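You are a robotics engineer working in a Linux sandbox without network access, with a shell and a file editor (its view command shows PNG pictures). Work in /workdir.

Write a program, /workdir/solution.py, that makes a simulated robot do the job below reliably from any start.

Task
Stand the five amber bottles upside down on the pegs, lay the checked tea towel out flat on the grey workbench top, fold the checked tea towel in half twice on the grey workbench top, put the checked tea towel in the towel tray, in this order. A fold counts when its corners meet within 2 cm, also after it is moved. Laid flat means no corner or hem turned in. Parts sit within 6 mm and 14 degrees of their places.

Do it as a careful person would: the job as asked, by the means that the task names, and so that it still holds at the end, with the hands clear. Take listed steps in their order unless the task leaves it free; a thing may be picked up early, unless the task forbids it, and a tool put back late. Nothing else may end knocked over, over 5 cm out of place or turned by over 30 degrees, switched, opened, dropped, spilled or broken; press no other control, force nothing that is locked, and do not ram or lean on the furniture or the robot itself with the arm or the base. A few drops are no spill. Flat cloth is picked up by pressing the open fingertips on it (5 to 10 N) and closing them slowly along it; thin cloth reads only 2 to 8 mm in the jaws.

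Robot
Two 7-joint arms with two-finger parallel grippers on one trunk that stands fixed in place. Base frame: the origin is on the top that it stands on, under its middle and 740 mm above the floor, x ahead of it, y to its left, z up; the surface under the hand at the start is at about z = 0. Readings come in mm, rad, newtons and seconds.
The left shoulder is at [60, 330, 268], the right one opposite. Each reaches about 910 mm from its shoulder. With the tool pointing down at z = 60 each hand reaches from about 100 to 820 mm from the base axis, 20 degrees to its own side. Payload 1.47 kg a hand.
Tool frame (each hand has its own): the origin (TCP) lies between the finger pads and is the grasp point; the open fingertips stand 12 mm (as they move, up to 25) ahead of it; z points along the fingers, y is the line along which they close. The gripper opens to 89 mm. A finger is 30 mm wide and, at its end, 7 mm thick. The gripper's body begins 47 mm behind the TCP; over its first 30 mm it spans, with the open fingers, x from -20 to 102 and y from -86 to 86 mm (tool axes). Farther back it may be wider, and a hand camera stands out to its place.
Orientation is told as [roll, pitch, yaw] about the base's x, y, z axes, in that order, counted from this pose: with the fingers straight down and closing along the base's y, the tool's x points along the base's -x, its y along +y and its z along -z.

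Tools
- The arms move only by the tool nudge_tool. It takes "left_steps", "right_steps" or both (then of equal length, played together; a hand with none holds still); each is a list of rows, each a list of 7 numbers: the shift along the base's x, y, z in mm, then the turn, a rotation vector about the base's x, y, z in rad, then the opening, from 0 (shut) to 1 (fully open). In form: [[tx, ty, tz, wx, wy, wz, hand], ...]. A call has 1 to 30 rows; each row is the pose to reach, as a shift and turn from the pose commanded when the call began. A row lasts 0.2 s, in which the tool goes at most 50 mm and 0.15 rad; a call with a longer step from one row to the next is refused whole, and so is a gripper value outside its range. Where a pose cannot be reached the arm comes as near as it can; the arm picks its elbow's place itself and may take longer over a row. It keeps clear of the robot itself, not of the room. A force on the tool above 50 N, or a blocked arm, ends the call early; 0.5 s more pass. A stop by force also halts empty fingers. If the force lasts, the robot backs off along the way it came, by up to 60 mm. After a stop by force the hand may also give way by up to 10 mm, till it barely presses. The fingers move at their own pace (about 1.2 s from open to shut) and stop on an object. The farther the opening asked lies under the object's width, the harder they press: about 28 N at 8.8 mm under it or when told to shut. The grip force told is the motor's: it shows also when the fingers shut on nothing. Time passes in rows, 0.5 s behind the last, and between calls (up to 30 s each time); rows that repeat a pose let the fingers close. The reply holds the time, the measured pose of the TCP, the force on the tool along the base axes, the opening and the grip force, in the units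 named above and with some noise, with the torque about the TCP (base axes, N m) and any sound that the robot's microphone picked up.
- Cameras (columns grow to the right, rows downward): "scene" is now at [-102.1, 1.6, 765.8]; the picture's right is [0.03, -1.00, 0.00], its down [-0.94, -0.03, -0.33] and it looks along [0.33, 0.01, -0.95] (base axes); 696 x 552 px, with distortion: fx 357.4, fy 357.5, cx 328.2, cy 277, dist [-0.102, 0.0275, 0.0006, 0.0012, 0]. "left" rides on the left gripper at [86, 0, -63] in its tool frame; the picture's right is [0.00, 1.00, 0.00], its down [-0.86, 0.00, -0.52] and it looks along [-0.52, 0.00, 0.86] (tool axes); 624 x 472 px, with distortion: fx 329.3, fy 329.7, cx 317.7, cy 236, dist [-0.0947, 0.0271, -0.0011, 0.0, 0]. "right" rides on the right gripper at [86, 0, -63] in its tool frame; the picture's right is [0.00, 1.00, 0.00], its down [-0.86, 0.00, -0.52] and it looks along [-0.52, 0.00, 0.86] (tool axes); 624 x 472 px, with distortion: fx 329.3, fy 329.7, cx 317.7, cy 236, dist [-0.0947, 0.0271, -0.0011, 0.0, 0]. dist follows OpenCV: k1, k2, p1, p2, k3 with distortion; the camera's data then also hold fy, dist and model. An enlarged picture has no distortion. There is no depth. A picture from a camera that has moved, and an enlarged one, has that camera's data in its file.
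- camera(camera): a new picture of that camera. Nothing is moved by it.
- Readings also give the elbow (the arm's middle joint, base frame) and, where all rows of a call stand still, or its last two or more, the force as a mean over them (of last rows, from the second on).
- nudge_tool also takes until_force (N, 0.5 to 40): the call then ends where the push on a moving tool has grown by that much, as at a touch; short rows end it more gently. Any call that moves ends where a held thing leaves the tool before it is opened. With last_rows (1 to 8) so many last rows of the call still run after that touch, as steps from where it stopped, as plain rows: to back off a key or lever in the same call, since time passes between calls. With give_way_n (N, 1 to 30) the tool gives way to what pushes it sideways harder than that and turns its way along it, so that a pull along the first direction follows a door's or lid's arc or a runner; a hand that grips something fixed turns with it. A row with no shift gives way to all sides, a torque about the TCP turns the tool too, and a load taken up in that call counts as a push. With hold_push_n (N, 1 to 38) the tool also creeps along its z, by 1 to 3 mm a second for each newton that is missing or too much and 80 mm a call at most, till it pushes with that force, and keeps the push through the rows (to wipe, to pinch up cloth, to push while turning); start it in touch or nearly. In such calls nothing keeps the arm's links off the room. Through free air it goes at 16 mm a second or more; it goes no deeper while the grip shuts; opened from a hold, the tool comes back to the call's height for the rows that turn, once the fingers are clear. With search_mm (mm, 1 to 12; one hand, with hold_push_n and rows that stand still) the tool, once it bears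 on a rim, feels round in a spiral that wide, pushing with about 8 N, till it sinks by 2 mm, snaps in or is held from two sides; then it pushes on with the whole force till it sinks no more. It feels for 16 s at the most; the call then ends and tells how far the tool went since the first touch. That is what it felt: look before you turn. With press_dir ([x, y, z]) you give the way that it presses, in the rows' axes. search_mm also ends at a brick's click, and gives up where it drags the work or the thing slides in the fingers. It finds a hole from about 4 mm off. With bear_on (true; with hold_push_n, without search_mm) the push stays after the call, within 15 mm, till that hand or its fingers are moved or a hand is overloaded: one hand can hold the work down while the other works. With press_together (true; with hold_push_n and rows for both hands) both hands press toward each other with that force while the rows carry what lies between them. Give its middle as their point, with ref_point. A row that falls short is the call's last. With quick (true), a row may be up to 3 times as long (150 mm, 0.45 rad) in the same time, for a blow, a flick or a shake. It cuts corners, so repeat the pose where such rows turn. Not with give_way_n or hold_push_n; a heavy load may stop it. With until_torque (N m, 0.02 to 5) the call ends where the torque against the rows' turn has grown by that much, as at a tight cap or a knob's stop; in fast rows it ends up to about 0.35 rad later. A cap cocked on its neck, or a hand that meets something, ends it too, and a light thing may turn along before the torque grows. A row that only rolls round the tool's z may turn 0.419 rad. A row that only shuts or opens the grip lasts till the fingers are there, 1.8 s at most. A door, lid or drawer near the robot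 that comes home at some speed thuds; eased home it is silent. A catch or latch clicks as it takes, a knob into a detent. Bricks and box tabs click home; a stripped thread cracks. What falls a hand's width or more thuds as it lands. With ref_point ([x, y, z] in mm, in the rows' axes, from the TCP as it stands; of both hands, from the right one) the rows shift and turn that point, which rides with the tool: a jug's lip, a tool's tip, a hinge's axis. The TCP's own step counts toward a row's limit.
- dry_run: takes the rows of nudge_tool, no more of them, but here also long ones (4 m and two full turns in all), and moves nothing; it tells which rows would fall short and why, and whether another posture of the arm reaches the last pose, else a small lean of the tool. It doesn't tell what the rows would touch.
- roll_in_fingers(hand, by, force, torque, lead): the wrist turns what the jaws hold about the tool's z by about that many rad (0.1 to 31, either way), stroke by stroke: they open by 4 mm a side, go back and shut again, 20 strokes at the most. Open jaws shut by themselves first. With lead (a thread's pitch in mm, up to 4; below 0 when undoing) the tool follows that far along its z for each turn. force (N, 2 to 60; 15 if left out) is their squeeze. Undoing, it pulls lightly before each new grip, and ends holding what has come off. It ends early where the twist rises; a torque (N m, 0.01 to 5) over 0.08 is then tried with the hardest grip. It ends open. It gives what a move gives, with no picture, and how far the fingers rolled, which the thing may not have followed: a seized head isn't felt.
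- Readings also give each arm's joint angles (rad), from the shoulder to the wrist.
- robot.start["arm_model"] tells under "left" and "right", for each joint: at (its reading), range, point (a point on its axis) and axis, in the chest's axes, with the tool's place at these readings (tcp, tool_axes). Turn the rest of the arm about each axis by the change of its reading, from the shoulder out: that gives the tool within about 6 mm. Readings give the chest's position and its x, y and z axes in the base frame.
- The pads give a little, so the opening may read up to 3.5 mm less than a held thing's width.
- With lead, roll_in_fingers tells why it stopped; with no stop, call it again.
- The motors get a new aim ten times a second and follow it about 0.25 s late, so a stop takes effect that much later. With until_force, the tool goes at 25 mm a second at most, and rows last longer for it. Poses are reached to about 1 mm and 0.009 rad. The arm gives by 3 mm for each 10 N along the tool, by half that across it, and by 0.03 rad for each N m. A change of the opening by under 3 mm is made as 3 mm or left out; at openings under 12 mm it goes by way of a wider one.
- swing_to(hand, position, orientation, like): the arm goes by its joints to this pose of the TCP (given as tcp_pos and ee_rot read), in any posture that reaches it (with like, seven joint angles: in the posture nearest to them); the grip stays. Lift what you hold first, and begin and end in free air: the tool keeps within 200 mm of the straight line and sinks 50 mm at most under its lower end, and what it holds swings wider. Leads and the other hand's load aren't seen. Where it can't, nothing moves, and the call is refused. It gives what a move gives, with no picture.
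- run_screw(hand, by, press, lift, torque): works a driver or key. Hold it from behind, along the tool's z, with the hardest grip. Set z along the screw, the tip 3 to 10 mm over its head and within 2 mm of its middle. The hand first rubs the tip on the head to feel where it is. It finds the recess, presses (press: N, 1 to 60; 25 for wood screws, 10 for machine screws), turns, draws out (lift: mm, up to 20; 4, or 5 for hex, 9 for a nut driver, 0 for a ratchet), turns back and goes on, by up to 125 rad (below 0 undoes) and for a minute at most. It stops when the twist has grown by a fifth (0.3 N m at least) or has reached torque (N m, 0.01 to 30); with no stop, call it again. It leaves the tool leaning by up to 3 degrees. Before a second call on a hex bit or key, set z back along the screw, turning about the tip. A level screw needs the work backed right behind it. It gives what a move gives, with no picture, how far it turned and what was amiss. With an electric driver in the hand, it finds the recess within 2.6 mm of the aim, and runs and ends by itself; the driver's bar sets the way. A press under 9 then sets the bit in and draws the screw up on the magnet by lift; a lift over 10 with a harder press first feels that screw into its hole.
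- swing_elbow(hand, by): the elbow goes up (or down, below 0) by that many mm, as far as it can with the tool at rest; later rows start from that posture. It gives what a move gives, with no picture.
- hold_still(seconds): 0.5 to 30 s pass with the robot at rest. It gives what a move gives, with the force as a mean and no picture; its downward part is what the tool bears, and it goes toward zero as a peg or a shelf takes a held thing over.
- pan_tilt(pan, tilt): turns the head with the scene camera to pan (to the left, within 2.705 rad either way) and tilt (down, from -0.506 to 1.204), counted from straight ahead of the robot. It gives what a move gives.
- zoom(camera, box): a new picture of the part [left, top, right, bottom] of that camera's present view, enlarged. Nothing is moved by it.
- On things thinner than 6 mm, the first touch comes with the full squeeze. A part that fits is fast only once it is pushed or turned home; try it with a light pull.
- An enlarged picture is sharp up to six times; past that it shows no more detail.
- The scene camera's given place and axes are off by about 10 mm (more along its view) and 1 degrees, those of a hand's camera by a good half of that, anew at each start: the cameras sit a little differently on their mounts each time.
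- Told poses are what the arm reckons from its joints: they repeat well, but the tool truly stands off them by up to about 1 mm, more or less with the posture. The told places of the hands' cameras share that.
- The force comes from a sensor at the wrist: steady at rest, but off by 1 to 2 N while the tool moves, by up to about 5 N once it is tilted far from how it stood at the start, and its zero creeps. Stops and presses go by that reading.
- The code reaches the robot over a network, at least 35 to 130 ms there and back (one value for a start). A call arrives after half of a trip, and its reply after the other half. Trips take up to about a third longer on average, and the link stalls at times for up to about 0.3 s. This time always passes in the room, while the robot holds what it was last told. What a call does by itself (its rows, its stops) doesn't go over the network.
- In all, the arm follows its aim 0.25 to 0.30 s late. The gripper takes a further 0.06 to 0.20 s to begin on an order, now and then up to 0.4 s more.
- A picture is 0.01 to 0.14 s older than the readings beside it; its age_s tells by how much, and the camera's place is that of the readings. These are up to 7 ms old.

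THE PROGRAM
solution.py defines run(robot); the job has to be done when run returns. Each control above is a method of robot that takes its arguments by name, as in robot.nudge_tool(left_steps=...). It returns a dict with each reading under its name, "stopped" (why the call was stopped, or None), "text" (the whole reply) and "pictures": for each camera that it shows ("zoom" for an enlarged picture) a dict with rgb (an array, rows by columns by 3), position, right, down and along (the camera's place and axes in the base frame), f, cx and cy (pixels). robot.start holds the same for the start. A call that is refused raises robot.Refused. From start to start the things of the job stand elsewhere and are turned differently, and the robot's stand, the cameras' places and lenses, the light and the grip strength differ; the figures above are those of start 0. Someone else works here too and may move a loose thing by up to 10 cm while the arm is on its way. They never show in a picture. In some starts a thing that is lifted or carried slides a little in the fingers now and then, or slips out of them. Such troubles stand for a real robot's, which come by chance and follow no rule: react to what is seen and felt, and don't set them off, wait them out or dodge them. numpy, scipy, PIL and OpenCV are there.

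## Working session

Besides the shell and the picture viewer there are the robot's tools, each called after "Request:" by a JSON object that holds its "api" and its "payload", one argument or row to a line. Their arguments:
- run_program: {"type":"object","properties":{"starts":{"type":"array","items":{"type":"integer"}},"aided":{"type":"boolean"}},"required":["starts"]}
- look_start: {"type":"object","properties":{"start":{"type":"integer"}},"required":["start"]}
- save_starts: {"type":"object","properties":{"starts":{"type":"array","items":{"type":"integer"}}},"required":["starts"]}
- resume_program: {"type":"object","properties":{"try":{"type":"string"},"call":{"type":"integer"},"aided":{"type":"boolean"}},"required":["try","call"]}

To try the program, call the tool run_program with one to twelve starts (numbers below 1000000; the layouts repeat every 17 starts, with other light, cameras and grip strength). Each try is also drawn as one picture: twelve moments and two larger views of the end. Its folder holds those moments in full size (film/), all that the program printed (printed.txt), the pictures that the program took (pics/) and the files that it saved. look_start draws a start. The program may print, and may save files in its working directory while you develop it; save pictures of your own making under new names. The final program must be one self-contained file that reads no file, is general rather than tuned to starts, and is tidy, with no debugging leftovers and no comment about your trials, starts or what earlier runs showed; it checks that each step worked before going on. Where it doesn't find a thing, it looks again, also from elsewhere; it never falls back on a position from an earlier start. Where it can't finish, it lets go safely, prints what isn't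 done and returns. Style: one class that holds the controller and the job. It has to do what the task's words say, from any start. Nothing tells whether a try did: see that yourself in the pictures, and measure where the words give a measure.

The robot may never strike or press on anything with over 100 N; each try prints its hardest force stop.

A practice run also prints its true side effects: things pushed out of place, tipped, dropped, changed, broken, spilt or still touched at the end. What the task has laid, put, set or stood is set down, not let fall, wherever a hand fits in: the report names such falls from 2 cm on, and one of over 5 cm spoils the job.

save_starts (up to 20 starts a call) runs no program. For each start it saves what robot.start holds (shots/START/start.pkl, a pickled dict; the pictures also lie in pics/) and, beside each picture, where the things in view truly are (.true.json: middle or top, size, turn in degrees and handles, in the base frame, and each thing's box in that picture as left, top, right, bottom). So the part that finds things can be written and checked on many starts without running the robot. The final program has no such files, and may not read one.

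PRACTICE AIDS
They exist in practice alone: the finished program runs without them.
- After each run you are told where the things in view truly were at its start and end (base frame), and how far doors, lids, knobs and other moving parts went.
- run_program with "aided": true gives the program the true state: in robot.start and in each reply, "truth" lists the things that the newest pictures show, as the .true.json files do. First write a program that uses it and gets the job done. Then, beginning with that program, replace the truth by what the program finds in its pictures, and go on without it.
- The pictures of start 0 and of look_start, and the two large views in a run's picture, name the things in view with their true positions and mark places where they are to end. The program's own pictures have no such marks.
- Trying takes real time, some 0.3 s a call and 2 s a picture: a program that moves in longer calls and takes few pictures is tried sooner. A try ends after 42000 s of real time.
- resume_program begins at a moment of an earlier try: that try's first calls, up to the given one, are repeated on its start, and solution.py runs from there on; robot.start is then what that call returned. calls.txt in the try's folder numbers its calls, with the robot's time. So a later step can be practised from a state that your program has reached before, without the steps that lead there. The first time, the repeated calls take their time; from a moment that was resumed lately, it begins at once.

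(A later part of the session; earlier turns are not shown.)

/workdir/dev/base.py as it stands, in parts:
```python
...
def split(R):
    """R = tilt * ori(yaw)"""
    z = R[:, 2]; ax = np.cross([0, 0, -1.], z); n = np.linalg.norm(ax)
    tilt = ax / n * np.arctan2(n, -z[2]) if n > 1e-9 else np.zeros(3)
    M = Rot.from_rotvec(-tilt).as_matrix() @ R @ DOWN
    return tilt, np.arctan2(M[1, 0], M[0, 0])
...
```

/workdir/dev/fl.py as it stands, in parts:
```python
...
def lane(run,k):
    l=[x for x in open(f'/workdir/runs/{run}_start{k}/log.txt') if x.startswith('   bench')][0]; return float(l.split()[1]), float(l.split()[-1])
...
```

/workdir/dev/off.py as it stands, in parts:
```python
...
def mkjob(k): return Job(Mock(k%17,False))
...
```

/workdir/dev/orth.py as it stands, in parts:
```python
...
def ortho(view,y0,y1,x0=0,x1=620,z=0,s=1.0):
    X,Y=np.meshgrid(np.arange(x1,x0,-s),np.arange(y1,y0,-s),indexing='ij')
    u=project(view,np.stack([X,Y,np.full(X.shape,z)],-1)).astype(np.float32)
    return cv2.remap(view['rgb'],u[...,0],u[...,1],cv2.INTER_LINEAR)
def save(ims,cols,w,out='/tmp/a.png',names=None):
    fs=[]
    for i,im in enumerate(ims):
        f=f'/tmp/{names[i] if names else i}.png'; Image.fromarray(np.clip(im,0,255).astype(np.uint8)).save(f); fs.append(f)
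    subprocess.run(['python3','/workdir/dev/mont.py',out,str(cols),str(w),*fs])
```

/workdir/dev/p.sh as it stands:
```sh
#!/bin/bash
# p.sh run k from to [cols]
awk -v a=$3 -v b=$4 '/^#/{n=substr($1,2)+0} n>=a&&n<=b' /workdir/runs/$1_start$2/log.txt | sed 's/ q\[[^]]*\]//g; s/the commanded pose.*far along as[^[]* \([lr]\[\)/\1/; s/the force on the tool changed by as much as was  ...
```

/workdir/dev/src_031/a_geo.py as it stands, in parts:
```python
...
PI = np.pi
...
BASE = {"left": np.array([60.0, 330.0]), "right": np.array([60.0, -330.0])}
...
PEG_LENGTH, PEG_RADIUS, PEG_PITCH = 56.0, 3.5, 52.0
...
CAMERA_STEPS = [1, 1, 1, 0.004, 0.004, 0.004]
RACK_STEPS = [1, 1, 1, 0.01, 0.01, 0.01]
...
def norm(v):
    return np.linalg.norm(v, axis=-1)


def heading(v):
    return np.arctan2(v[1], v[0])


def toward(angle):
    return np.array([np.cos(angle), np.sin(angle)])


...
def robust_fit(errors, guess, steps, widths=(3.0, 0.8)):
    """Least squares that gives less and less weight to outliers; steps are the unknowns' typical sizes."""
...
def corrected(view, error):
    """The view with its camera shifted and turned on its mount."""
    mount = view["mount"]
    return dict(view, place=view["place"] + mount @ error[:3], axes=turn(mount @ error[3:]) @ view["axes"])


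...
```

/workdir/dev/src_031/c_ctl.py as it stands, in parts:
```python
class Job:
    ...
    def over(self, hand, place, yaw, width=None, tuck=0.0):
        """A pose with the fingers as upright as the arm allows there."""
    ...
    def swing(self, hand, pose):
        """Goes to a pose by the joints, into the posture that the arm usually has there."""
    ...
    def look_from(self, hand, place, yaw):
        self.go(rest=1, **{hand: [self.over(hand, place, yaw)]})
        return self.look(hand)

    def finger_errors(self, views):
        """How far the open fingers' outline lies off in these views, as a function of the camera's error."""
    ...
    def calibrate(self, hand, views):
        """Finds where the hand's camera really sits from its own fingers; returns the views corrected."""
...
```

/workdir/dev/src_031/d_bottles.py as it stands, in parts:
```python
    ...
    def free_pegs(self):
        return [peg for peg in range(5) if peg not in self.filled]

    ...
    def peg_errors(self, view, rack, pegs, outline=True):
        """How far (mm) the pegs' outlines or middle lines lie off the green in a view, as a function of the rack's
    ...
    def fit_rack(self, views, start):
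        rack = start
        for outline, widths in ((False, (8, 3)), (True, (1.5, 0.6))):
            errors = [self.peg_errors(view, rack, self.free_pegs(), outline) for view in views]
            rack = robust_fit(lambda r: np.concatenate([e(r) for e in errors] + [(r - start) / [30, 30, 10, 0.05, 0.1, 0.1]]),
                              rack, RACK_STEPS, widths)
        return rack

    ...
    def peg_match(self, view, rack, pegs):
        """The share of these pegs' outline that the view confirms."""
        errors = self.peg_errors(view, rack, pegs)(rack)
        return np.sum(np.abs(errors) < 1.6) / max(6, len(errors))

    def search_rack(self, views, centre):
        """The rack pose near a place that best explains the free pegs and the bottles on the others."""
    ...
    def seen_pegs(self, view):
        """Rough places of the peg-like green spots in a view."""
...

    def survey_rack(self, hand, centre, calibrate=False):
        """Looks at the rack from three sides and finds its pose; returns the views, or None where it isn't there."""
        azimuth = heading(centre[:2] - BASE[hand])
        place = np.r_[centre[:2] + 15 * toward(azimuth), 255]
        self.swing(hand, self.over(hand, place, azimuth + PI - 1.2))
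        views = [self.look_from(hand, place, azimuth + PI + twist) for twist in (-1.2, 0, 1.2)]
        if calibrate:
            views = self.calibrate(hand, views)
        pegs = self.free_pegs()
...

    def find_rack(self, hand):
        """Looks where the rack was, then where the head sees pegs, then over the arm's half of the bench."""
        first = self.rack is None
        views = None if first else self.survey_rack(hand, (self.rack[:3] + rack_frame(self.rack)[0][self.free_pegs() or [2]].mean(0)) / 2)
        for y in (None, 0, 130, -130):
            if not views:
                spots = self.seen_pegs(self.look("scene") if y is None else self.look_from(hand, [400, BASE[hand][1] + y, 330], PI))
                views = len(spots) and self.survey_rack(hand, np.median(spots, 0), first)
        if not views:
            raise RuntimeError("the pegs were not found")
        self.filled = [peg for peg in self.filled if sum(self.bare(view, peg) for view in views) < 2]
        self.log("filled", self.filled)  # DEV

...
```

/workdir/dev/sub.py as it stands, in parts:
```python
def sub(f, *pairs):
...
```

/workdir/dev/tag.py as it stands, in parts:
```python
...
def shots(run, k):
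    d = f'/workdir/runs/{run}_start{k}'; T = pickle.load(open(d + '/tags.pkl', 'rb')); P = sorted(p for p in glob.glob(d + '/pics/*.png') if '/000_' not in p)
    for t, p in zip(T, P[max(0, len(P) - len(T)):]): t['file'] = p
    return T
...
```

```bash
cd /workdir && cat > /tmp/t.py <<'EOF'
import glob,re,numpy as np
R=[]
def hands(l): return {m[0]:(np.array(eval(m[1])),np.array(eval(m[2]))) for m in re.findall(r' ([lr])(\[[^\]]*\])\[[^\]]*\] F(\[[^\]]*\])',l)}
for d in sorted(glob.glob('/workdir/runs/0[23][5901]_start*')):
    try: L=open(d+'/log.txt').read().split('\n')
    except: continue
    st=0
    for i,l in enumerate(L):
        if l.startswith('   STATE'): st=int(l.split()[1])
        if ' slide nudge' in l and L[i-2].startswith('   push'):
            nx=[x for x in L[i:i+8] if x.startswith('   push')]
            if not nx: continue
            a=np.array(eval(L[i-2][8:L[i-2].index(']')+1])); b=np.array(eval(nx[0][8:nx[0].index(']')+1])); h0,h1=hands(L[i-1]),hands(l)
            for j,h in enumerate('lr'):
                dx=h1[h][0][0]-h0[h][0][0]
                if dx>9: R.append((st,h1[h][1][2]-h0[h][1][2],(b[j]-a[j])/dx,h1[h][0][2],j,int(d.split('start')[1])))
R=np.array(R)
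for one in (True,False):
    S=R[(R[:,0]<=2)==one]; print('one layer' if one else 'more',len(S))
    for lo,hi in ((0,2.5),(2.5,3.2),(3.2,4),(4,5),(5,6),(6,20)):
        s=S[(S[:,1]>=lo)&(S[:,1]<hi)]
        if len(s): print(' F',lo,hi,len(s),'eff',np.percentile(s[:,2],[0,25,50,75]).round(2),'z',np.median(s[:,3]).round(1))
print(R[(R[:,2]<0.5)&(R[:,0]==2)].round(1).tolist())
EOF
python3 /tmp/t.py; dev/p.sh 031 93 0 9999 250 | tail -22 | grep -v "^   File\|^    \|Trace" | sed 's/\[\([-0-9., ]*\)\] F/ F/g' | head -3;  n=$(awk 'NR<=719 && /^#/{n=substr($1,2)} END{print n}' runs/031_start93/log.txt); dev/p.sh 031 93 $((n-8)) $((n)) 250 | sed 's/\[\([-0-9., ]*\)\] F/ F/g';  n=$(awk 'NR<=585 && /^#/{n=substr($1,2)} END{print n}' runs/031_start93/log.txt); dev/p.sh 031 93 $((n-13)) $((n)) 250 | sed 's/\[\([-0-9., ]*\)\] F/ F/g'
```

```text
one layer 123
 F 0 2.5 6 eff [0.06 0.08 0.12 0.13] z 26.7
 F 2.5 3.2 1 eff [0.02 0.02 0.02 0.02] z 26.5
 F 3.2 4 18 eff [0.38 0.85 0.94 1.03] z 26.8
 F 4 5 44 eff [0.3  0.85 0.95 1.01] z 26.8
 F 5 6 39 eff [0.37 0.9  0.97 1.02] z 26.8
 F 6 20 15 eff [0.49 0.8  0.97 1.  ] z 26.8
more 124
 F 0 2.5 1 eff [0.87 0.87 0.87 0.87] z 30.4
 F 3.2 4 12 eff [0.81 0.89 1.   1.03] z 29.8
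 F 4 5 51 eff [0.82 0.92 1.01 1.02] z 30.1
 F 5 6 44 eff [0.7  0.92 0.99 1.02] z 30.8
 F 6 20 16 eff [0.83 0.99 1.02 1.04] z 30.8
[[2.0, 7.2, 0.5, 26.7, 1.0, 82.0], [2.0, 4.0, 0.4, 26.9, 0.0, 86.0], [2.0, 2.5, 0.0, 26.5, 1.0, 93.0], [2.0, 2.4, 0.1, 26.8, 1.0, 93.0], [2.0, 0.6, 0.1, 26.7, 1.0, 93.0], [2.0, 2.0, 0.1, 26.4, 1.0, 93.0], [2.0, 0.9, 0.1, 26.8, 1.0, 93.0], [2.0, 2.1, 0.1, 26.5, 1.0, 93.0], [2.0, 1.6, 0.1, 26.7, 1.0, 93.0], [2.0, 4.8, 0.5, 26.3, 1.0, 93.0], [2.0, 4.0, 0.3, 26.5, 1.0, 93.0], [2.0, 5.4, 0.4, 26.4, 1.0, 93.0]]
  File "solution.py", line 1767, in work
  File "solution.py", line 1732, in handle_towel
  File "solution.py", line 1421, in put_down
#561 see_towel zoom t=1160.1  
   push [12.4, 14.36] 0.0
#562 together nudge t=1162.8  l[552.6, 33.6, 67.8] F[-0.2, -0.4, 0.4] w80.0 r[552.8, -145.8, 69.2] F[0.1, 0.0, 0.5] w80.4
#563 together nudge t=1165.6  l[514.4, 32.6, 42.5] F[-0.4, 0.1, 0.0] w80.0 r[516.4, -145.5, 44.7] F[-0.2, 0.1, 0.9] w80.4
#564 together nudge t=1167.8  l[553.2, 35.2, 27.5] F[-0.5, -0.1, 0.5] w1.3 r[554.9, -148.9, 30.8] F[-1.1, -0.1, 5.8] w2.7
#565 together nudge t=1168.8  l[544.2, 35.3, 53.0] F[-0.1, -0.4, 0.3] w1.3 r[544.0, -149.1, 53.5] F[-0.2, -0.3, 0.6] w2.3
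#566 take_hem nudge t=1170.1 stopped in row 3 (right hand): FORCE l[544.0, 37.7, 53.2] F[-0.2, -1.4, 0.2] w1.3 r[544.8, -152.1, 53.0] F[0.0, 1.3, 1.0] w2.3
#567 together nudge t=1172.3  l[562.4, 36.5, 171.6] F[0.1, -0.5, 0.3] w0.8 r[562.6, -151.4, 172.8] F[-0.5, 0.8, 1.3] w2.3
#568 see_towel zoom t=1172.3  
   aim [323.0, 320.28] [12.23, 12.73] -13.8
#569 together nudge t=1174.8 stopped in row 8 (left hand): the held thing left the tool; the commanded pose is now the measured one l[457.7, 22.9, 162.9] F[-0.1, -0.2, 0.6] w0.0 r[455.2, -165.3, 165.5] F[-0.4, 0
   TROUBLE stopped in row 8 (left hand): the held thing left the tool; the commanded pose is now the measured one
#447 together nudge t=897.0  l[514.2, 35.8, 42.5] F[-0.2, 0.0, 0.3] w80.4 r[516.4, -143.0, 44.6] F[-0.4, -0.6, 0.2] w79.6
#448 together nudge t=899.3  l[553.2, 37.2, 29.6] F[-1.0, -0.4, 5.4] w2.1 r[554.1, -146.5, 29.7] F[-1.3, -0.4, 3.6] w2.3
#449 together nudge t=901.0  l[544.3, 38.0, 50.2] F[-0.2, 0.0, 0.3] w2.1 r[545.7, -146.3, 54.0] F[-0.3, -0.2, 0.3] w2.3
#450 take_hem nudge t=902.4 stopped in row 3 (right hand): FORCE l[543.9, 39.8, 51.0] F[0.0, -1.6, 0.4] w2.1 r[545.8, -149.2, 54.2] F[-0.3, 1.2, 0.4] w2.3
#451 together nudge t=904.6  l[562.9, 38.7, 173.1] F[0.0, -0.5, 0.1] w1.7 r[562.8, -148.9, 175.8] F[-0.6, 0.9, 0.3] w2.3
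#452 see_towel zoom t=904.6  
   aim [328.9, 331.01] [12.29, 18.53] -14.05
#453 together nudge t=909.3  l[337.6, 24.2, 42.4] F[0.2, -0.7, 0.4] w1.7 r[346.0, -162.3, 44.5] F[0.3, 1.1, 3.1] w2.3
#454 drop_hem nudge t=911.5  l[327.2, 31.0, 85.4] F[0.1, -0.1, 0.3] w21.6 r[335.8, -179.3, 84.0] F[-0.4, 0.6, 1.1] w21.6
#455 ascend nudge t=914.0  l[327.3, 30.6, 180.9] F[0.0, -0.1, 0.4] w21.6 r[335.4, -178.3, 180.2] F[0.1, 0.8, 1.1] w21.6
#456 ascend nudge t=915.0  l[327.1, 31.0, 203.8] F[0.1, -0.1, 0.5] w21.6
#457 attempt_swing swing t=919.5  l[470.2, 230.8, 320.1] F[-0.1, -0.1, 0.5] w21.6
#458 ascend nudge t=920.7  r[335.3, -178.8, 205.4] F[0.1, 0.8, 0.6] w21.6
#459 attempt_swing swing t=922.1  r[469.8, -350.1, 320.7] F[0.2, 0.6, 0.8] w21.6
#460 see_towel zoom t=922.1  
   state 5 [[323, -180], [484, -190], [524, 37], [335, 49]] [161.3, 230.6, 189.6, 229.9] [1.9, 0.5, 18.6, 1.2]
   STATE 0
```

```bash
cd /workdir && grep "see_towel" runs/031_start93/log.txt | awk '{print $1}' | tr '\n' ' ' | tail -c 200; cat > /tmp/v.py <<'EOF'
import sys
args=sys.argv[1:]; sys.argv=['x']
exec(open('/workdir/dev/fl.py').read().split('\nif __name__')[0])
run=args[0]; x0,x1,dy0,dy1=map(int,args[2].split(',')); ims=[];names=[]
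for a in args[3:]:
    k,ns=a.split(':'); k=int(k); T=shots(run,k); e,y=lane(run,k); j=mkjob(k)
    for n in ns.split(','):
        t=[t for t in T if t['n']==int(n)][0]; ims.append(ortho(mk(j,t),y+dy0,y+dy1,x0,x1,1,0.5)); names.append(f'{k}#{n}')
save(ims,int(args[1]),1900//int(args[1]),names=names)
EOF
cp /tmp/v.py dev/v.py
```

```text
#289 #298 #307 #311 #324 #330 #343 #349 #353 #363 #369 #373 #383 #389 #393 #403 #409 #413 #420 #428 #439 #445 #452 #460 #462 #471 #474 #477 #481 #492 #501 #505 #519 #525 #529 #536 #544 #555 #561 #568 
```

```bash
cd /workdir && python3 dev/v.py 031 4 190,600,-190,190 93:428,445,452,460,544,561,568 90:$(grep "see_towel" runs/031_start90/log.txt | awk '{print substr($1,2)}' | tail -n 6 | head -1)
```

```text
(no output)
```

View /tmp/a.png

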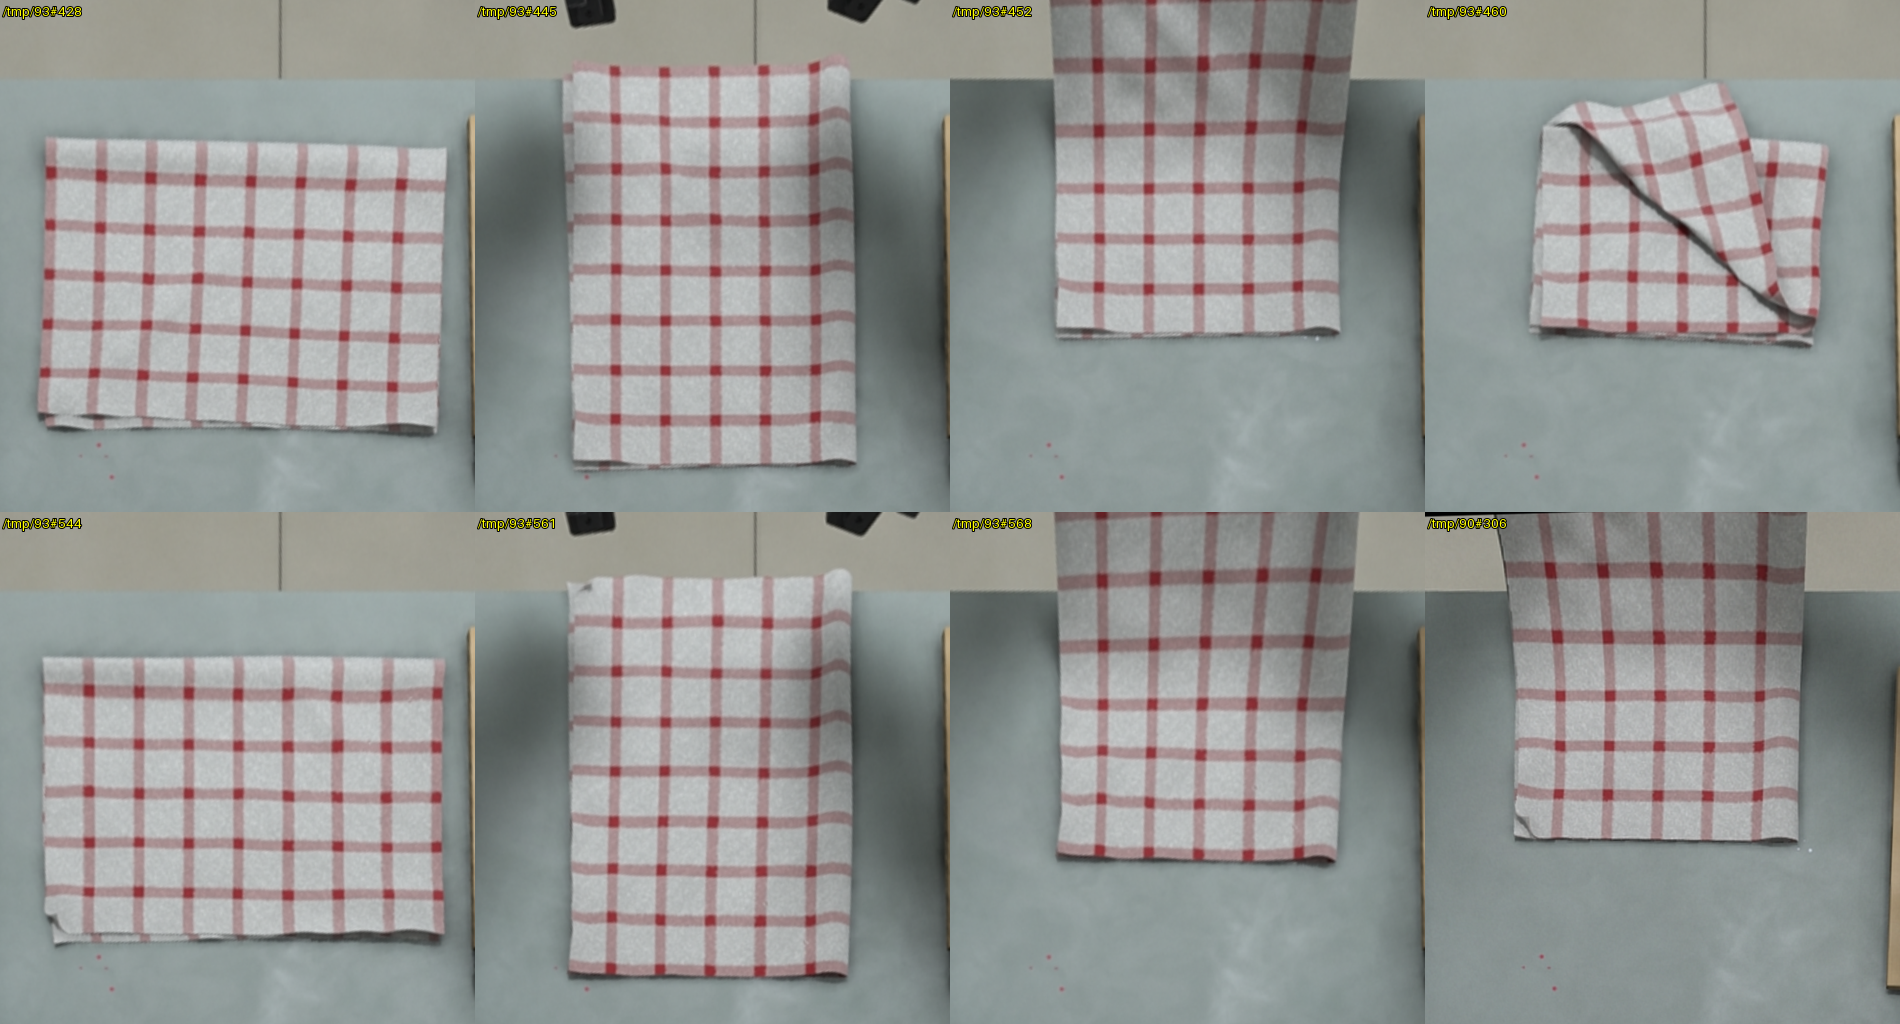

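```bash
cd /workdir && cat > /tmp/t.py <<'EOF'
import glob,re,numpy as np
for d in sorted(glob.glob('/workdir/runs/03[01]_start*')):
    L=open(d+'/log.txt').read().split('\n'); st=0; out=[]
    for i,l in enumerate(L):
        if l.startswith('   STATE'): st=int(l.split()[1])
        if ' take_hem nudge' in l:
            w=re.findall(r' w([0-9.]+)',l); p=[x for x in L[:i] if x.startswith('   push')][-1]; o=eval(p[8:p.index(']')+1])
            out.append('%d:%s/%s(%d,%d)'%(st,*w,*o))
    if out: print(d.split('start')[1],*out)
EOF
python3 /tmp/t.py; n=$(awk '/^#/{n=substr($1,2)} /TROUBLE stopped in row 27/{print n; exit}' runs/031_start89/log.txt); dev/p.sh 031 89 $((n-4)) $((n+1)) 330; grep "^   rack" runs/031_start89/log.txt | tail -1
```

```text
68 1:2.0/2.0(13,14) 2:2.0/2.0(18,16) 4:2.3/2.3(13,14) 5:3.1/4.3(22,19)
69 1:1.9/1.9(16,13) 2:1.9/1.9(17,17) 4:2.3/2.3(14,14) 5:4.6/4.2(23,21)
70 1:2.1/2.1(14,19) 1:2.1/2.1(14,15) 2:2.3/6.3(16,15) 4:2.7/2.3(15,12) 5:9.7/4.0(21,17)
72 2:2.1/2.1(14,9) 4:2.8/2.4(14,13) 5:4.5/3.8(22,22)
73 1:2.0/2.0(14,17) 2:1.6/2.0(18,16) 4:2.4/2.4(14,15) 5:4.4/4.4(23,21)
75 1:2.0/2.0(13,12) 1:2.0/2.0(16,22) 1:2.0/2.0(13,10) 2:2.0/2.0(14,13) 4:2.4/2.4(14,15) 5:4.4/4.4(21,21)
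76 1:2.0/2.0(17,10) 2:2.0/2.0(16,16) 4:2.4/2.4(13,17) 5:4.4/4.4(22,21)
77 1:1.9/1.9(14,14) 2:1.9/1.9(16,14) 4:2.5/2.5(13,16) 5:4.3/4.3(21,21)
82 1:1.4/2.2(15,14) 2:2.2/2.2(17,15) 4:2.5/2.5(14,16)
83 1:2.1/2.1(18,14) 2:2.1/2.1(18,12) 4:2.9/2.5(14,15) 5:4.4/4.0(24,21)
100 1:2.1/2.1(15,12) 2:2.1/2.1(14,16) 4:2.3/2.3(15,14) 5:4.4/3.9(21,20)
85 1:2.0/2.0(14,15) 1:2.5/2.0(17,12) 2:2.0/2.0(14,16) 1:2.0/2.5(18,16) 1:1.5/2.8(19,16)
86 1:2.0/2.0(16,15) 1:2.0/2.0(15,14) 2:2.0/2.0(15,15) 4:2.3/2.3(16,17) 5:4.3/4.1(20,21)
87 1:2.0/2.0(13,17) 2:1.6/2.0(16,15) 4:2.9/2.3(14,15) 5:4.4/4.0(20,18)
89 2:11.9/2.2(12,17) 4:2.5/2.5(15,15) 5:4.3/4.0(21,15)
90 1:3.0/1.9(16,14) 2:1.9/1.9(17,12) 4:2.2/2.2(15,15) 5:4.4/4.4(22,23)
93 1:2.1/2.1(18,10) 2:2.1/2.1(19,11) 4:2.1/2.3(14,14) 2:2.1/2.1(16,9) 4:1.3/2.3(12,14)
96 2:1.9/1.9(17,14) 4:2.9/2.4(15,14) 5:4.3/4.1(20,21)
99 1:2.2/2.2(15,13) 2:2.2/2.2(17,17) 4:2.5/2.5(14,16) 5:4.3/4.0(19,18)
#219 pinch nudge t=420.3  l[305.5, 54.8, 26.5][-0.00, -0.00, 0.16] F[-1.0, -1.5, 6.6] w2.9
#220 pinch_corner nudge t=421.6  l[304.0, 56.6, 73.2][-0.00, -0.00, 0.16] F[-0.1, -0.6, 0.1] w2.9
#221 together nudge t=425.4  l[539.8, 199.2, 439.6][-0.00, -0.00, 0.28] F[-0.2, -0.6, 0.0] w2.9 r[540.8, 22.6, 439.5][-0.38, 0.05, 2.33] F[0.1, -1.1, -0.3] w2.5
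#222 stretch nudge t=428.6 stopped in row 11 (right hand): FORCE l[540.2, 251.6, 440.4][-0.00, -0.00, 0.28] F[-0.2, -2.3, 0.2] w2.9 r[540.1, -28.5, 439.6][-0.38, 0.05, 2.33] F[-0.2, 0.6, -0.5] w2.5
   short 272.1
#223 together nudge t=435.2 stopped in row 27 (right hand): the force on the tool passed its limit at 50 N (the readings are from after the stop); the commanded pose is now the m l[149.1, 239.5, 49.6][0.22, 0.71, 0.33] F[0.1, -3.1, 0.3] w2.9 r[155.1, -20.8, 74.2][0.03, -0.00, -3.13] F[0.2, 1.7, -0.4] w2.5
   TROUBLE stopped in row 27 (right hand): the force on the tool passed its limit at 50 N (the readings are from after the stop); the commanded pose is now the m
#224 let_go nudge t=437.8  l[200.3, 240.4, 105.2][0.22, 0.71, 0.33] F[-0.1, -0.5, -0.1] w49.7
   rack False [241.3, -186.49, 93.33, 1.76, -0.0, -0.0] [1.0, 1.0, 1.0]
```

```bash
cd /workdir && for r in 030 031; do for d in runs/${r}_start*; do echo -n "${d##*start}: "; grep -A1 "^   state" $d/log.txt | grep -v "^--" | paste - - | awk '{s=$NF; line=$0; sub(/.*\] \[/,"[",line); sub(/\].*/,"]",line); if (s>=1 && s<=5) printf "%s%s ", s, line}' | sed 's/\.[0-9]//g; s/, /,/g'; echo; done; done | cut -c1-230
```

```text
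68: 1[2,8,7,6] 2[1,-0,4,-0] 3[0,-0,1,1] 4[2,-0,3,0] 5[3,1,-0,4] 
69: 1[10,12,11,4] 2[3,1,6,1] 3[0,-0,1,2] 4[2,0,-1,0] 5[4,2,-0,2] 
70: 1[-0,6,11,6] 1[3,-0,1,10] 2[-0,4,4,1] 3[4,1,-0,11] 4[4,-1,9,6] 5[5,4,5,5] 
71: 
72: 2[-2,3,1,6] 3[1,0,-1,7] 4[4,-0,5,0] 5[0,2,-0,8] 
73: 1[20,-0,0,16] 2[1,1,4,0] 3[6,-0,0,-0] 4[2,1,-0,4] 5[0,2,0,7] 
74: 
75: 1[2,12,0,29] 1[27,1,9,1] 1[0,12,0,-0] 2[1,9,0,0] 3[2,0,-0,-0] 4[1,1,-0,2] 5[2,1,-0,3] 
76: 1[4,10,6,14] 2[1,-0,4,2] 3[2,0,0,1] 4[2,-0,0,3] 5[3,1,-0,2] 
77: 1[-3,4,12,19] 2[6,1,1,-0] 3[8,-0,0,-0] 4[7,1,2,6] 5[3,2,-0,6] 
82: 1[16,14,2,5] 2[0,1,6,-0] 3[1,0,-0,2] 4[2,1,-0,0] 5[3,0,-0,3] 
83: 1[8,8,0,-0] 2[0,3,0,1] 3[0,1,-0,3] 4[2,1,3,-0] 5[2,1,-0,5] 
100: 1[-0,6,5,14] 2[0,1,3,3] 3[3,0,0,2] 4[3,0,2,0] 5[4,2,-0,4] 
85: 1[12,8,4,22] 1[3,3,10,1] 2[0,4,2,8] 3[0,0,-0,10] 1[4,-1,7,6] 1[-1,-3,-0,4] 
86: 1[3,10,4,8] 1[0,-0,11,1] 2[-0,8,7,1] 3[1,2,-0,2] 4[2,-0,2,0] 5[-0,2,-0,4] 
87: 1[6,2,2,9] 2[-0,4,-2,1] 3[0,1,-0,0] 4[3,0,-0,0] 5[2,3,-1,6] 
88: 
89: 1[5,12,11,-2] 2[3,6,-1,9] 3[6,1,-0,8] 4[6,2,2,6] 5[2,2,0,3] 
90: 1[23,12,10,3] 2[1,7,0,3] 3[3,0,-0,4] 4[1,2,-0,2] 5[-2,3,-1,4] 
91: 
93: 1[14,9,5,38] 2[0,0,1,2] 2[2,0,-1,1] 2[2,-0,-1,1] 2[1,-0,-1,1] 3[0,1,0,4] 4[1,-1,6,0] 2[-3,1,2,6] 3[0,0,1,5] 4[3,-1,6,0] 
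95: 
96: 2[0,8,9,4] 3[0,0,-0,6] 4[3,1,6,0] 5[-0,1,-0,8] 
99: 1[-0,13,13,8] 2[0,3,-0,1] 3[3,-1,0,2] 4[2,-1,3,1] 5[-1,1,-0,7] 
```

```bash
cd /workdir && cat > /tmp/t.py <<'EOF'
import glob,re,numpy as np
for d in sorted(glob.glob('/workdir/runs/030_start*')):
    L=open(d+'/log.txt').read().split('\n'); last=None; S={}
    for l in L:
        if l.startswith('   T '): last=np.array(eval(l[5:l.index(']]')+2]))
        if l.startswith('   STATE'): S[int(l.split()[1])]=last
    if 4 not in S: continue
    c=S[2]; far=np.argsort(c[:,0])[2:]; near=np.argsort(c[:,0])[:2]
    far=far[np.argsort(-c[far,1])]; near=near[np.argsort(-c[near,1])]
    o=[d[-2:]]
    for s in (3,4): o.append(' s%d top-bottom L%s R%s'%(s,*[(S[s][f]-S[s][n]).tolist() for f,n in zip(far,near)]))
    if 5 in S: c=S[5]; b=c[near[1]]; o.append(' s5 2nd%s 3rd%s top%s'%tuple((c[i]-b).tolist() for i in (far[1],far[0],near[0])))
    print(*o)
EOF
python3 /tmp/t.py | sed 's/, /,/g'
```

```text
68  s3 top-bottom L[6,2,1] R[6,-1,3]  s4 top-bottom L[2,-7,1] R[-1,-7,3]  s5 2nd[0,-6,2] 3rd[-3,-4,3] top[6,2,9]
69  s3 top-bottom L[0,1,6] R[-2,-1,1]  s4 top-bottom L[2,0,6] R[-1,2,2]  s5 2nd[-1,1,2] 3rd[-8,-1,2] top[6,-6,21]
70  s3 top-bottom L[-7,-8,-2] R[-6,2,11]  s4 top-bottom L[-11,9,-3] R[2,5,11]  s5 2nd[3,8,1] 3rd[-2,6,12] top[-3,-3,8]
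72  s3 top-bottom L[4,5,6] R[5,-3,0]  s4 top-bottom L[5,-5,5] R[-2,-4,0]  s5 2nd[-2,-4,1] 3rd[-7,-8,7] top[7,-3,13]
73  s3 top-bottom L[6,-7,2] R[5,-7,6]  s4 top-bottom L[-7,-6,2] R[-7,-5,6]  s5 2nd[-5,-6,4] 3rd[-1,-5,5] top[-1,-1,6]
75  s3 top-bottom L[2,-2,3] R[4,-2,4]  s4 top-bottom L[-2,-3,3] R[-2,-3,4]  s5 2nd[-3,-3,3] 3rd[-6,0,4] top[2,3,4]
76  s3 top-bottom L[2,0,2] R[7,-3,-1]  s4 top-bottom L[0,-2,2] R[-2,-7,-1]  s5 2nd[-2,-7,1] 3rd[-3,-3,4] top[9,-1,10]
77  s3 top-bottom L[2,-3,2] R[13,-3,6]  s4 top-bottom L[-4,-4,2] R[-4,-13,5]  s5 2nd[-3,-11,8] 3rd[2,-1,7] top[7,3,6]
82  s3 top-bottom L[11,2,2] R[8,-1,1]  s4 top-bottom L[2,-11,1] R[-1,-8,1]  s5 2nd[1,-7,2] 3rd[-2,-9,12] top[6,1,8]
83  s3 top-bottom L[9,3,7] R[9,-2,1]  s4 top-bottom L[3,-9,7] R[-1,-9,1]  s5 2nd[0,-9,2] 3rd[-5,-9,3] top[9,-1,11]
```

```bash
cd /workdir && cat > /tmp/e.py <<'EOF'
exec(open('/workdir/dev/sub.py').read())
sub('d_bottles.py',
('    def survey_rack(', '    def find_rack('), '''    def locate_rack(self, views, centre):
        """The rack's pose near a place; of a bare rack, the one along its row that leaves no peg unexplained."""
        def support(rack):
            return sum(np.where(np.abs(self.peg_errors(view, rack, self.free_pegs())(rack)) < 6, 1, -1).sum() for view in views)

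        start = self.search_rack(views, centre)
        shifts = (0,) if self.filled else (0, -PEG_PITCH, PEG_PITCH)
        return max([self.fit_rack(views, start + np.r_[shift * toward(start[3]), np.zeros(4)]) for shift in shifts], key=support)

    def first_rack(self, hand, views, centre):
        """Finds the bare rack together with the error of the hand's camera; returns the views corrected, or None."""
        views = self.calibrate(hand, views)
        rack, pegs = self.locate_rack(views, centre), self.free_pegs()
        fingers, errors = self.finger_errors(views), [self.peg_errors(view, rack, pegs) for view in views]
        both = robust_fit(lambda x: np.concatenate([fingers(x[:6])] + [1.3 * e(x[6:], x[:6]) for e in errors]),
                          np.r_[np.zeros(6), rack], CAMERA_STEPS + RACK_STEPS, (2, 0.8))
        views, rack = [corrected(view, both[:6]) for view in views], both[6:]
        self.log("cal", self.camera_error[hand] + both[:6], rack, [max(self.peg_match(view, rack, [peg]) for view in views) for peg in pegs])  # DEV
        if not all(any(self.peg_match(view, rack, [peg]) > 0.7 for view in views) for peg in pegs):
            return None
        self.camera_error[hand] += both[:6]
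        self.rack = rack
        return views

    def survey_rack(self, hand, centre):
        """Looks at the rack from three sides and finds its pose; returns the views, or None where it isn't there."""
        azimuth = heading(centre[:2] - BASE[hand])
        place = np.r_[centre[:2] + 15 * toward(azimuth), 255]
        self.swing(hand, self.over(hand, place, azimuth + PI - 1.2))
        views = [self.look_from(hand, place, azimuth + PI + twist) for twist in (-1.2, 0, 1.2)]
        if self.rack is None:
            return self.first_rack(hand, views, centre)
        if not self.free_pegs():
            return views
        for moved in (False, True):
            rack = self.locate_rack(views, centre) if moved else self.fit_rack(views, self.rack)
            match = np.median([self.peg_match(view, rack, self.free_pegs()) for view in views])
            self.log("rack", moved, rack, match)  # DEV
            if match > 0.55 and abs(rack[2] - self.rack[2]) < 8 and abs(norm(rack[4:]) - norm(self.rack[4:])) < 0.1:
                self.rack = rack
                return views
        return None

''',
'''        first = self.rack is None
        views = None if first else self.survey_rack(''', '''        views = None if self.rack is None else self.survey_rack(''',
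'np.median(spots, 0), first)', 'np.median(spots, 0))')
EOF
python3 /tmp/e.py && ./build.sh x5 && cat > /tmp/t.py <<'EOF'
import sys; part=int(sys.argv[1]); sys.argv=['x']
exec(open('/workdir/dev/fl.py').read().split('\nif __name__')[0])
import glob
for d in sorted(glob.glob('/workdir/runs/029_start*')+glob.glob('/workdir/runs/031_start*')+glob.glob('/workdir/runs/025_start*'))[part::2]:
    run,k=d[-20:].split('/')[-1].split('_start'); k=int(k); A=shots(run,k)
    T=[t for t in A if t['tag']=='survey_rack'][:3]
    j=mkjob(k); out=[]; j.log=lambda *a: out.append(a)
    centre=np.median(j.seen_pegs(mk(j,[t for t in A if t['tag']=='find_rack'][0])),0)
    ok=j.first_rack('right',[mk(j,t) for t in T],centre)
    old=eval([l for l in open(d+'/log.txt') if l.startswith('   cal')][0].split('] ')[1])
    print(k,bool(ok),(out[-1][2][:3]-old[:3]).round(1),np.round(min(out[-1][3]),2),end=' | ')
EOF
(python3 /tmp/t.py 0 > /tmp/o0 & python3 /tmp/t.py 1 > /tmp/o1; wait; cat /tmp/o0 /tmp/o1) 2>&1 | tail -c 2500
```

```text
numpy/_core/fromnumeric.py:3860: RuntimeWarning: Mean of empty slice.
  return _methods._mean(a, axis=axis, dtype=dtype,
numpy/_core/_methods.py:136: RuntimeWarning: invalid value encountered in divide
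  ret = um.true_divide(
Traceback (most recent call last):
  File "/tmp/t.py", line 9, in <module>
    ok=j.first_rack('right',[mk(j,t) for t in T],centre)
  File "<string>", line 873, in first_rack
  File "<string>", line 868, in locate_rack
  File "<string>", line 815, in fit_rack
  File "<string>", line 87, in robust_fit
ValueError: Residuals are not finite in the initial point.
34 True [-0.  0. -0.] 1.0 | 36 True [-0.  -0.1  0. ] 1.0 | 38 True [0.1 0.2 0. ] 1.0 | 40 True [0.1 0.1 0.3] 1.0 | 43 True [0. 0. 0.] 1.0 | 47 False [ 4.3 52.   0.1] 0.0 | 51 True [0.  0.2 0.1] 1.0 | 53 True [ 0.  -0.   0.1] 1.0 | 55 True [-0.1 -0.  -0.1] 1.0 | 59 True [-0.  -0.  -0.1] 1.0 | 62 True [ 0.   0.  -0.2] 1.0 | 64 True [-0.1  0.1 -0.2] 1.0 | 100 True [-0.3  0.2 -0.3] 1.0 | 86 True [ 0.  -0.   0.1] 1.0 | 88 True [-49.9  14.3   0. ] 1.0 | 90 True [-0.1 -0.1 -0.2] 1.0 | 93 True [-0.1 -0.  -0. ] 1.0 | 96 True [-0.2 -0.  -0.2] 1.0 | 35 True [ 0.1 -0.   0.1] 1.0 | 37 True [0.  0.  0.3] 1.0 | 39 True [-0.   0.1 -0.4] 1.0 | 42 True [ 0.2  0.1 -0. ] 1.0 | 45 True [0.3 0.  0.2] 1.0 | 49 True [ 0. -0.  0.] 1.0 | 52 True [ 0.  0. -0.] 1.0 | 54 True [0. 0. 0.] 1.0 | 57 True [ 0.   0.1 -0. ] 1.0 | 61 True [ 0. -0.  0.] 1.0 | 63 True [-0.1  0.  -0. ] 1.0 | 66 True [0. 0. 0.] 1.0 | 85 True [0.1 0.2 0.1] 1.0 | 87 True [ 0. -0.  0.] 1.0 | 89 True [-0.1 -0.1 -0.3] 1.0 | 91 True [ -8.1 -51.3   0.3] 1.0 | 
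```

```bash
cd /workdir; ls; wc -l src/*.py; cat build.sh; cat src/z_dev.py
```

```text
__pycache__
build.sh
dev
pics
runs
shots
solution.py
src
start0
   254 src/a_geo.py
   109 src/b_arm.py
   147 src/b_cloth.py
   270 src/c_ctl.py
   419 src/d_bottles.py
   175 src/e_bench.py
   335 src/f_cloth.py
    79 src/g_job.py
     9 src/x1.py
    43 src/x2.py
    56 src/x3.py
     8 src/x4.py
     2 src/x5.py
    13 src/x6.py
    16 src/y_oracle.py
    37 src/z_dev.py
  1972 total
#!/bin/bash
# build.sh xN : development build with experiment xN
cd /workdir; cat src/[a-h]_*.py src/z_dev.py src/y_oracle.py src/$1.py > solution.py; python3 -m py_compile solution.py


# ======== development harness
import pickle, time, traceback
LOG, TAGS, BEGAN, MINUTES = [], [], time.time(), 200
np.set_printoptions(suppress=True, precision=3, linewidth=250)
def _log(self, *a):
    LOG.append('   ' + ' '.join(str(np.round(x, 2).tolist() if isinstance(x, (np.ndarray, float, np.floating)) or isinstance(x, list) and x and isinstance(x[0], float) else x) for x in a))
_call = Job.call
def _dev_call(self, name, **kw):
    t = time.time(); self.n = getattr(self, 'n', 0) + 1
    if t - BEGAN > 60 * MINUTES: raise TimeoutError('dev limit')
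    r = _call(self, name, **kw)
    hs = [h for h in HANDS if h + '_steps' in kw or kw.get('hand') == h]
    who = [f.name for f in traceback.extract_stack()[:-1] if f.name not in ('go', 'attempt', 'rows', 'look', 'look_from', '<listcomp>', 'swing', 'grip', 'zoom', '<lambda>')][-1]
    LOG.append('#%d %s %s t=%.1f r%.0f %s %s' % (self.n, who, name[:5], self.now['time'], time.time() - t, (r.get('stopped') or '')[:150],
               ' '.join('%s%s%s F%s w%s q%s' % (h[0], r[h + '_tcp_pos'], r[h + '_ee_rot'], r[h + '_ft_force'], r[h + '_gripper_width'], np.round(r[h + '_joint angles'], 2).tolist()) for h in hs)))
    for key in r:
        if 'sound' in key or 'hear' in key: LOG.append('   SOUND %s' % r[key])
    if r.get('pictures'):
        self.truth = r.get('truth', [])
        for c, p in r['pictures'].items():
            TAGS.append(dict(tag=getattr(self, 'tag', None) or who, n=self.n, cam=kw.get('camera'), truth=self.truth, err=self.camera_error[kw.get('camera')].copy(), pic={k: v for k, v in p.items() if k != 'rgb'},
                             rep={k: v for k, v in self.now.items() if k not in ('pictures', 'text', 'truth')}))
        self.tag = None
    return r
Job.log, Job.call = _log, _dev_call
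ARM_MODEL = {'left': {'at': [1.06552, -0.39706, -0.3927, 2.11063, -0.15097, 1.4029, -2.41571], 'range': [[-3.05433, 3.05433], [-2.02458, 2.05949], [-3.05433, 3.05433], [-0.05236, 3.15905], [-3.05433, 3.05433], [-1.65806, 3.10669], [-3.05433, 3.05433]], 'point': [[60.0, 330.0, 0.0], [60.0, 330.0, 0.0], [5.2, 429.1, 270.2], [44.4, 399.7, 289.0], [314.2, 175.7, 307.1], [314.2, 175.7, 307.1], [371.0, 125.3, 210.1]], 'axis': [[0.0, 0.0, -1.0], [0.8751, 0.484, 0.0], [0.1872, -0.3384, -0.9222], [0.6377, 0.756, -0.148], [-0.7372, 0.6546, 0.1676], [0.664, 0.7477, 0.0003], [0.0001, -0.0005, 1.0]], 'slides': [False, False, False, False, False, False, False], 'tcp': [371.0, 125.4, 60.3], 'tool_axes': [[-1.0, 0.0004, 0.0001], [0.0004, 1.0, 0.0005], [-0.0001, 0.0005, -1.0]]}, 'right': {'at': [1.0081, -0.46548, -0.35867, 2.08445, -0.1576, 1.49802, -2.44224], 'range': [[-3.05433, 3.05433], [-2.02458, 2.05949], [-3.05433, 3.05433], [-0.05236, 3.15905], [-3.05433, 3.05433], [-1.65806, 3.10669], [-3.05433, 3.05433]], 'point': [[60.0, -330.0, 0.0], [60.0, -330.0, 0.0], [-10.2, -441.2, 261.9], [28.9, -413.9, 283.9], [303.0, -200.6, 335.3], [303.0, -200.6, 335.3], [361.2, -151.7, 238.2]], 'axis': [[0.0, 0.0, 1.0], [-0.8458, 0.5334, 0.0], [-0.2394, -0.3797, 0.8936], [-0.6247, 0.7648, 0.1576], [0.765, 0.6399, -0.073], [-0.6416, 0.7671, 0.001], [-0.0009, 0.0006, -1.0]], 'slides': [False, False, False, False, False, False, False], 'tcp': [361.1, -151.7, 88.4], 'tool_axes': [[-1.0, 0.0029, 0.0009], [0.0029, 1.0, 0.0006], [-0.0009, 0.0006, -1.0]]}}
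def run(robot):
    robot.start.setdefault('arm_model', ARM_MODEL)
    job = Job(robot)
    try:
        experiment(job)
    except Exception:
        LOG.append(traceback.format_exc()); print(traceback.format_exc()[-400:])
    finally:
        open('log.txt', 'w').write('\n'.join(LOG) + '\n'); pickle.dump(TAGS, open('tags.pkl', 'wb'))
```

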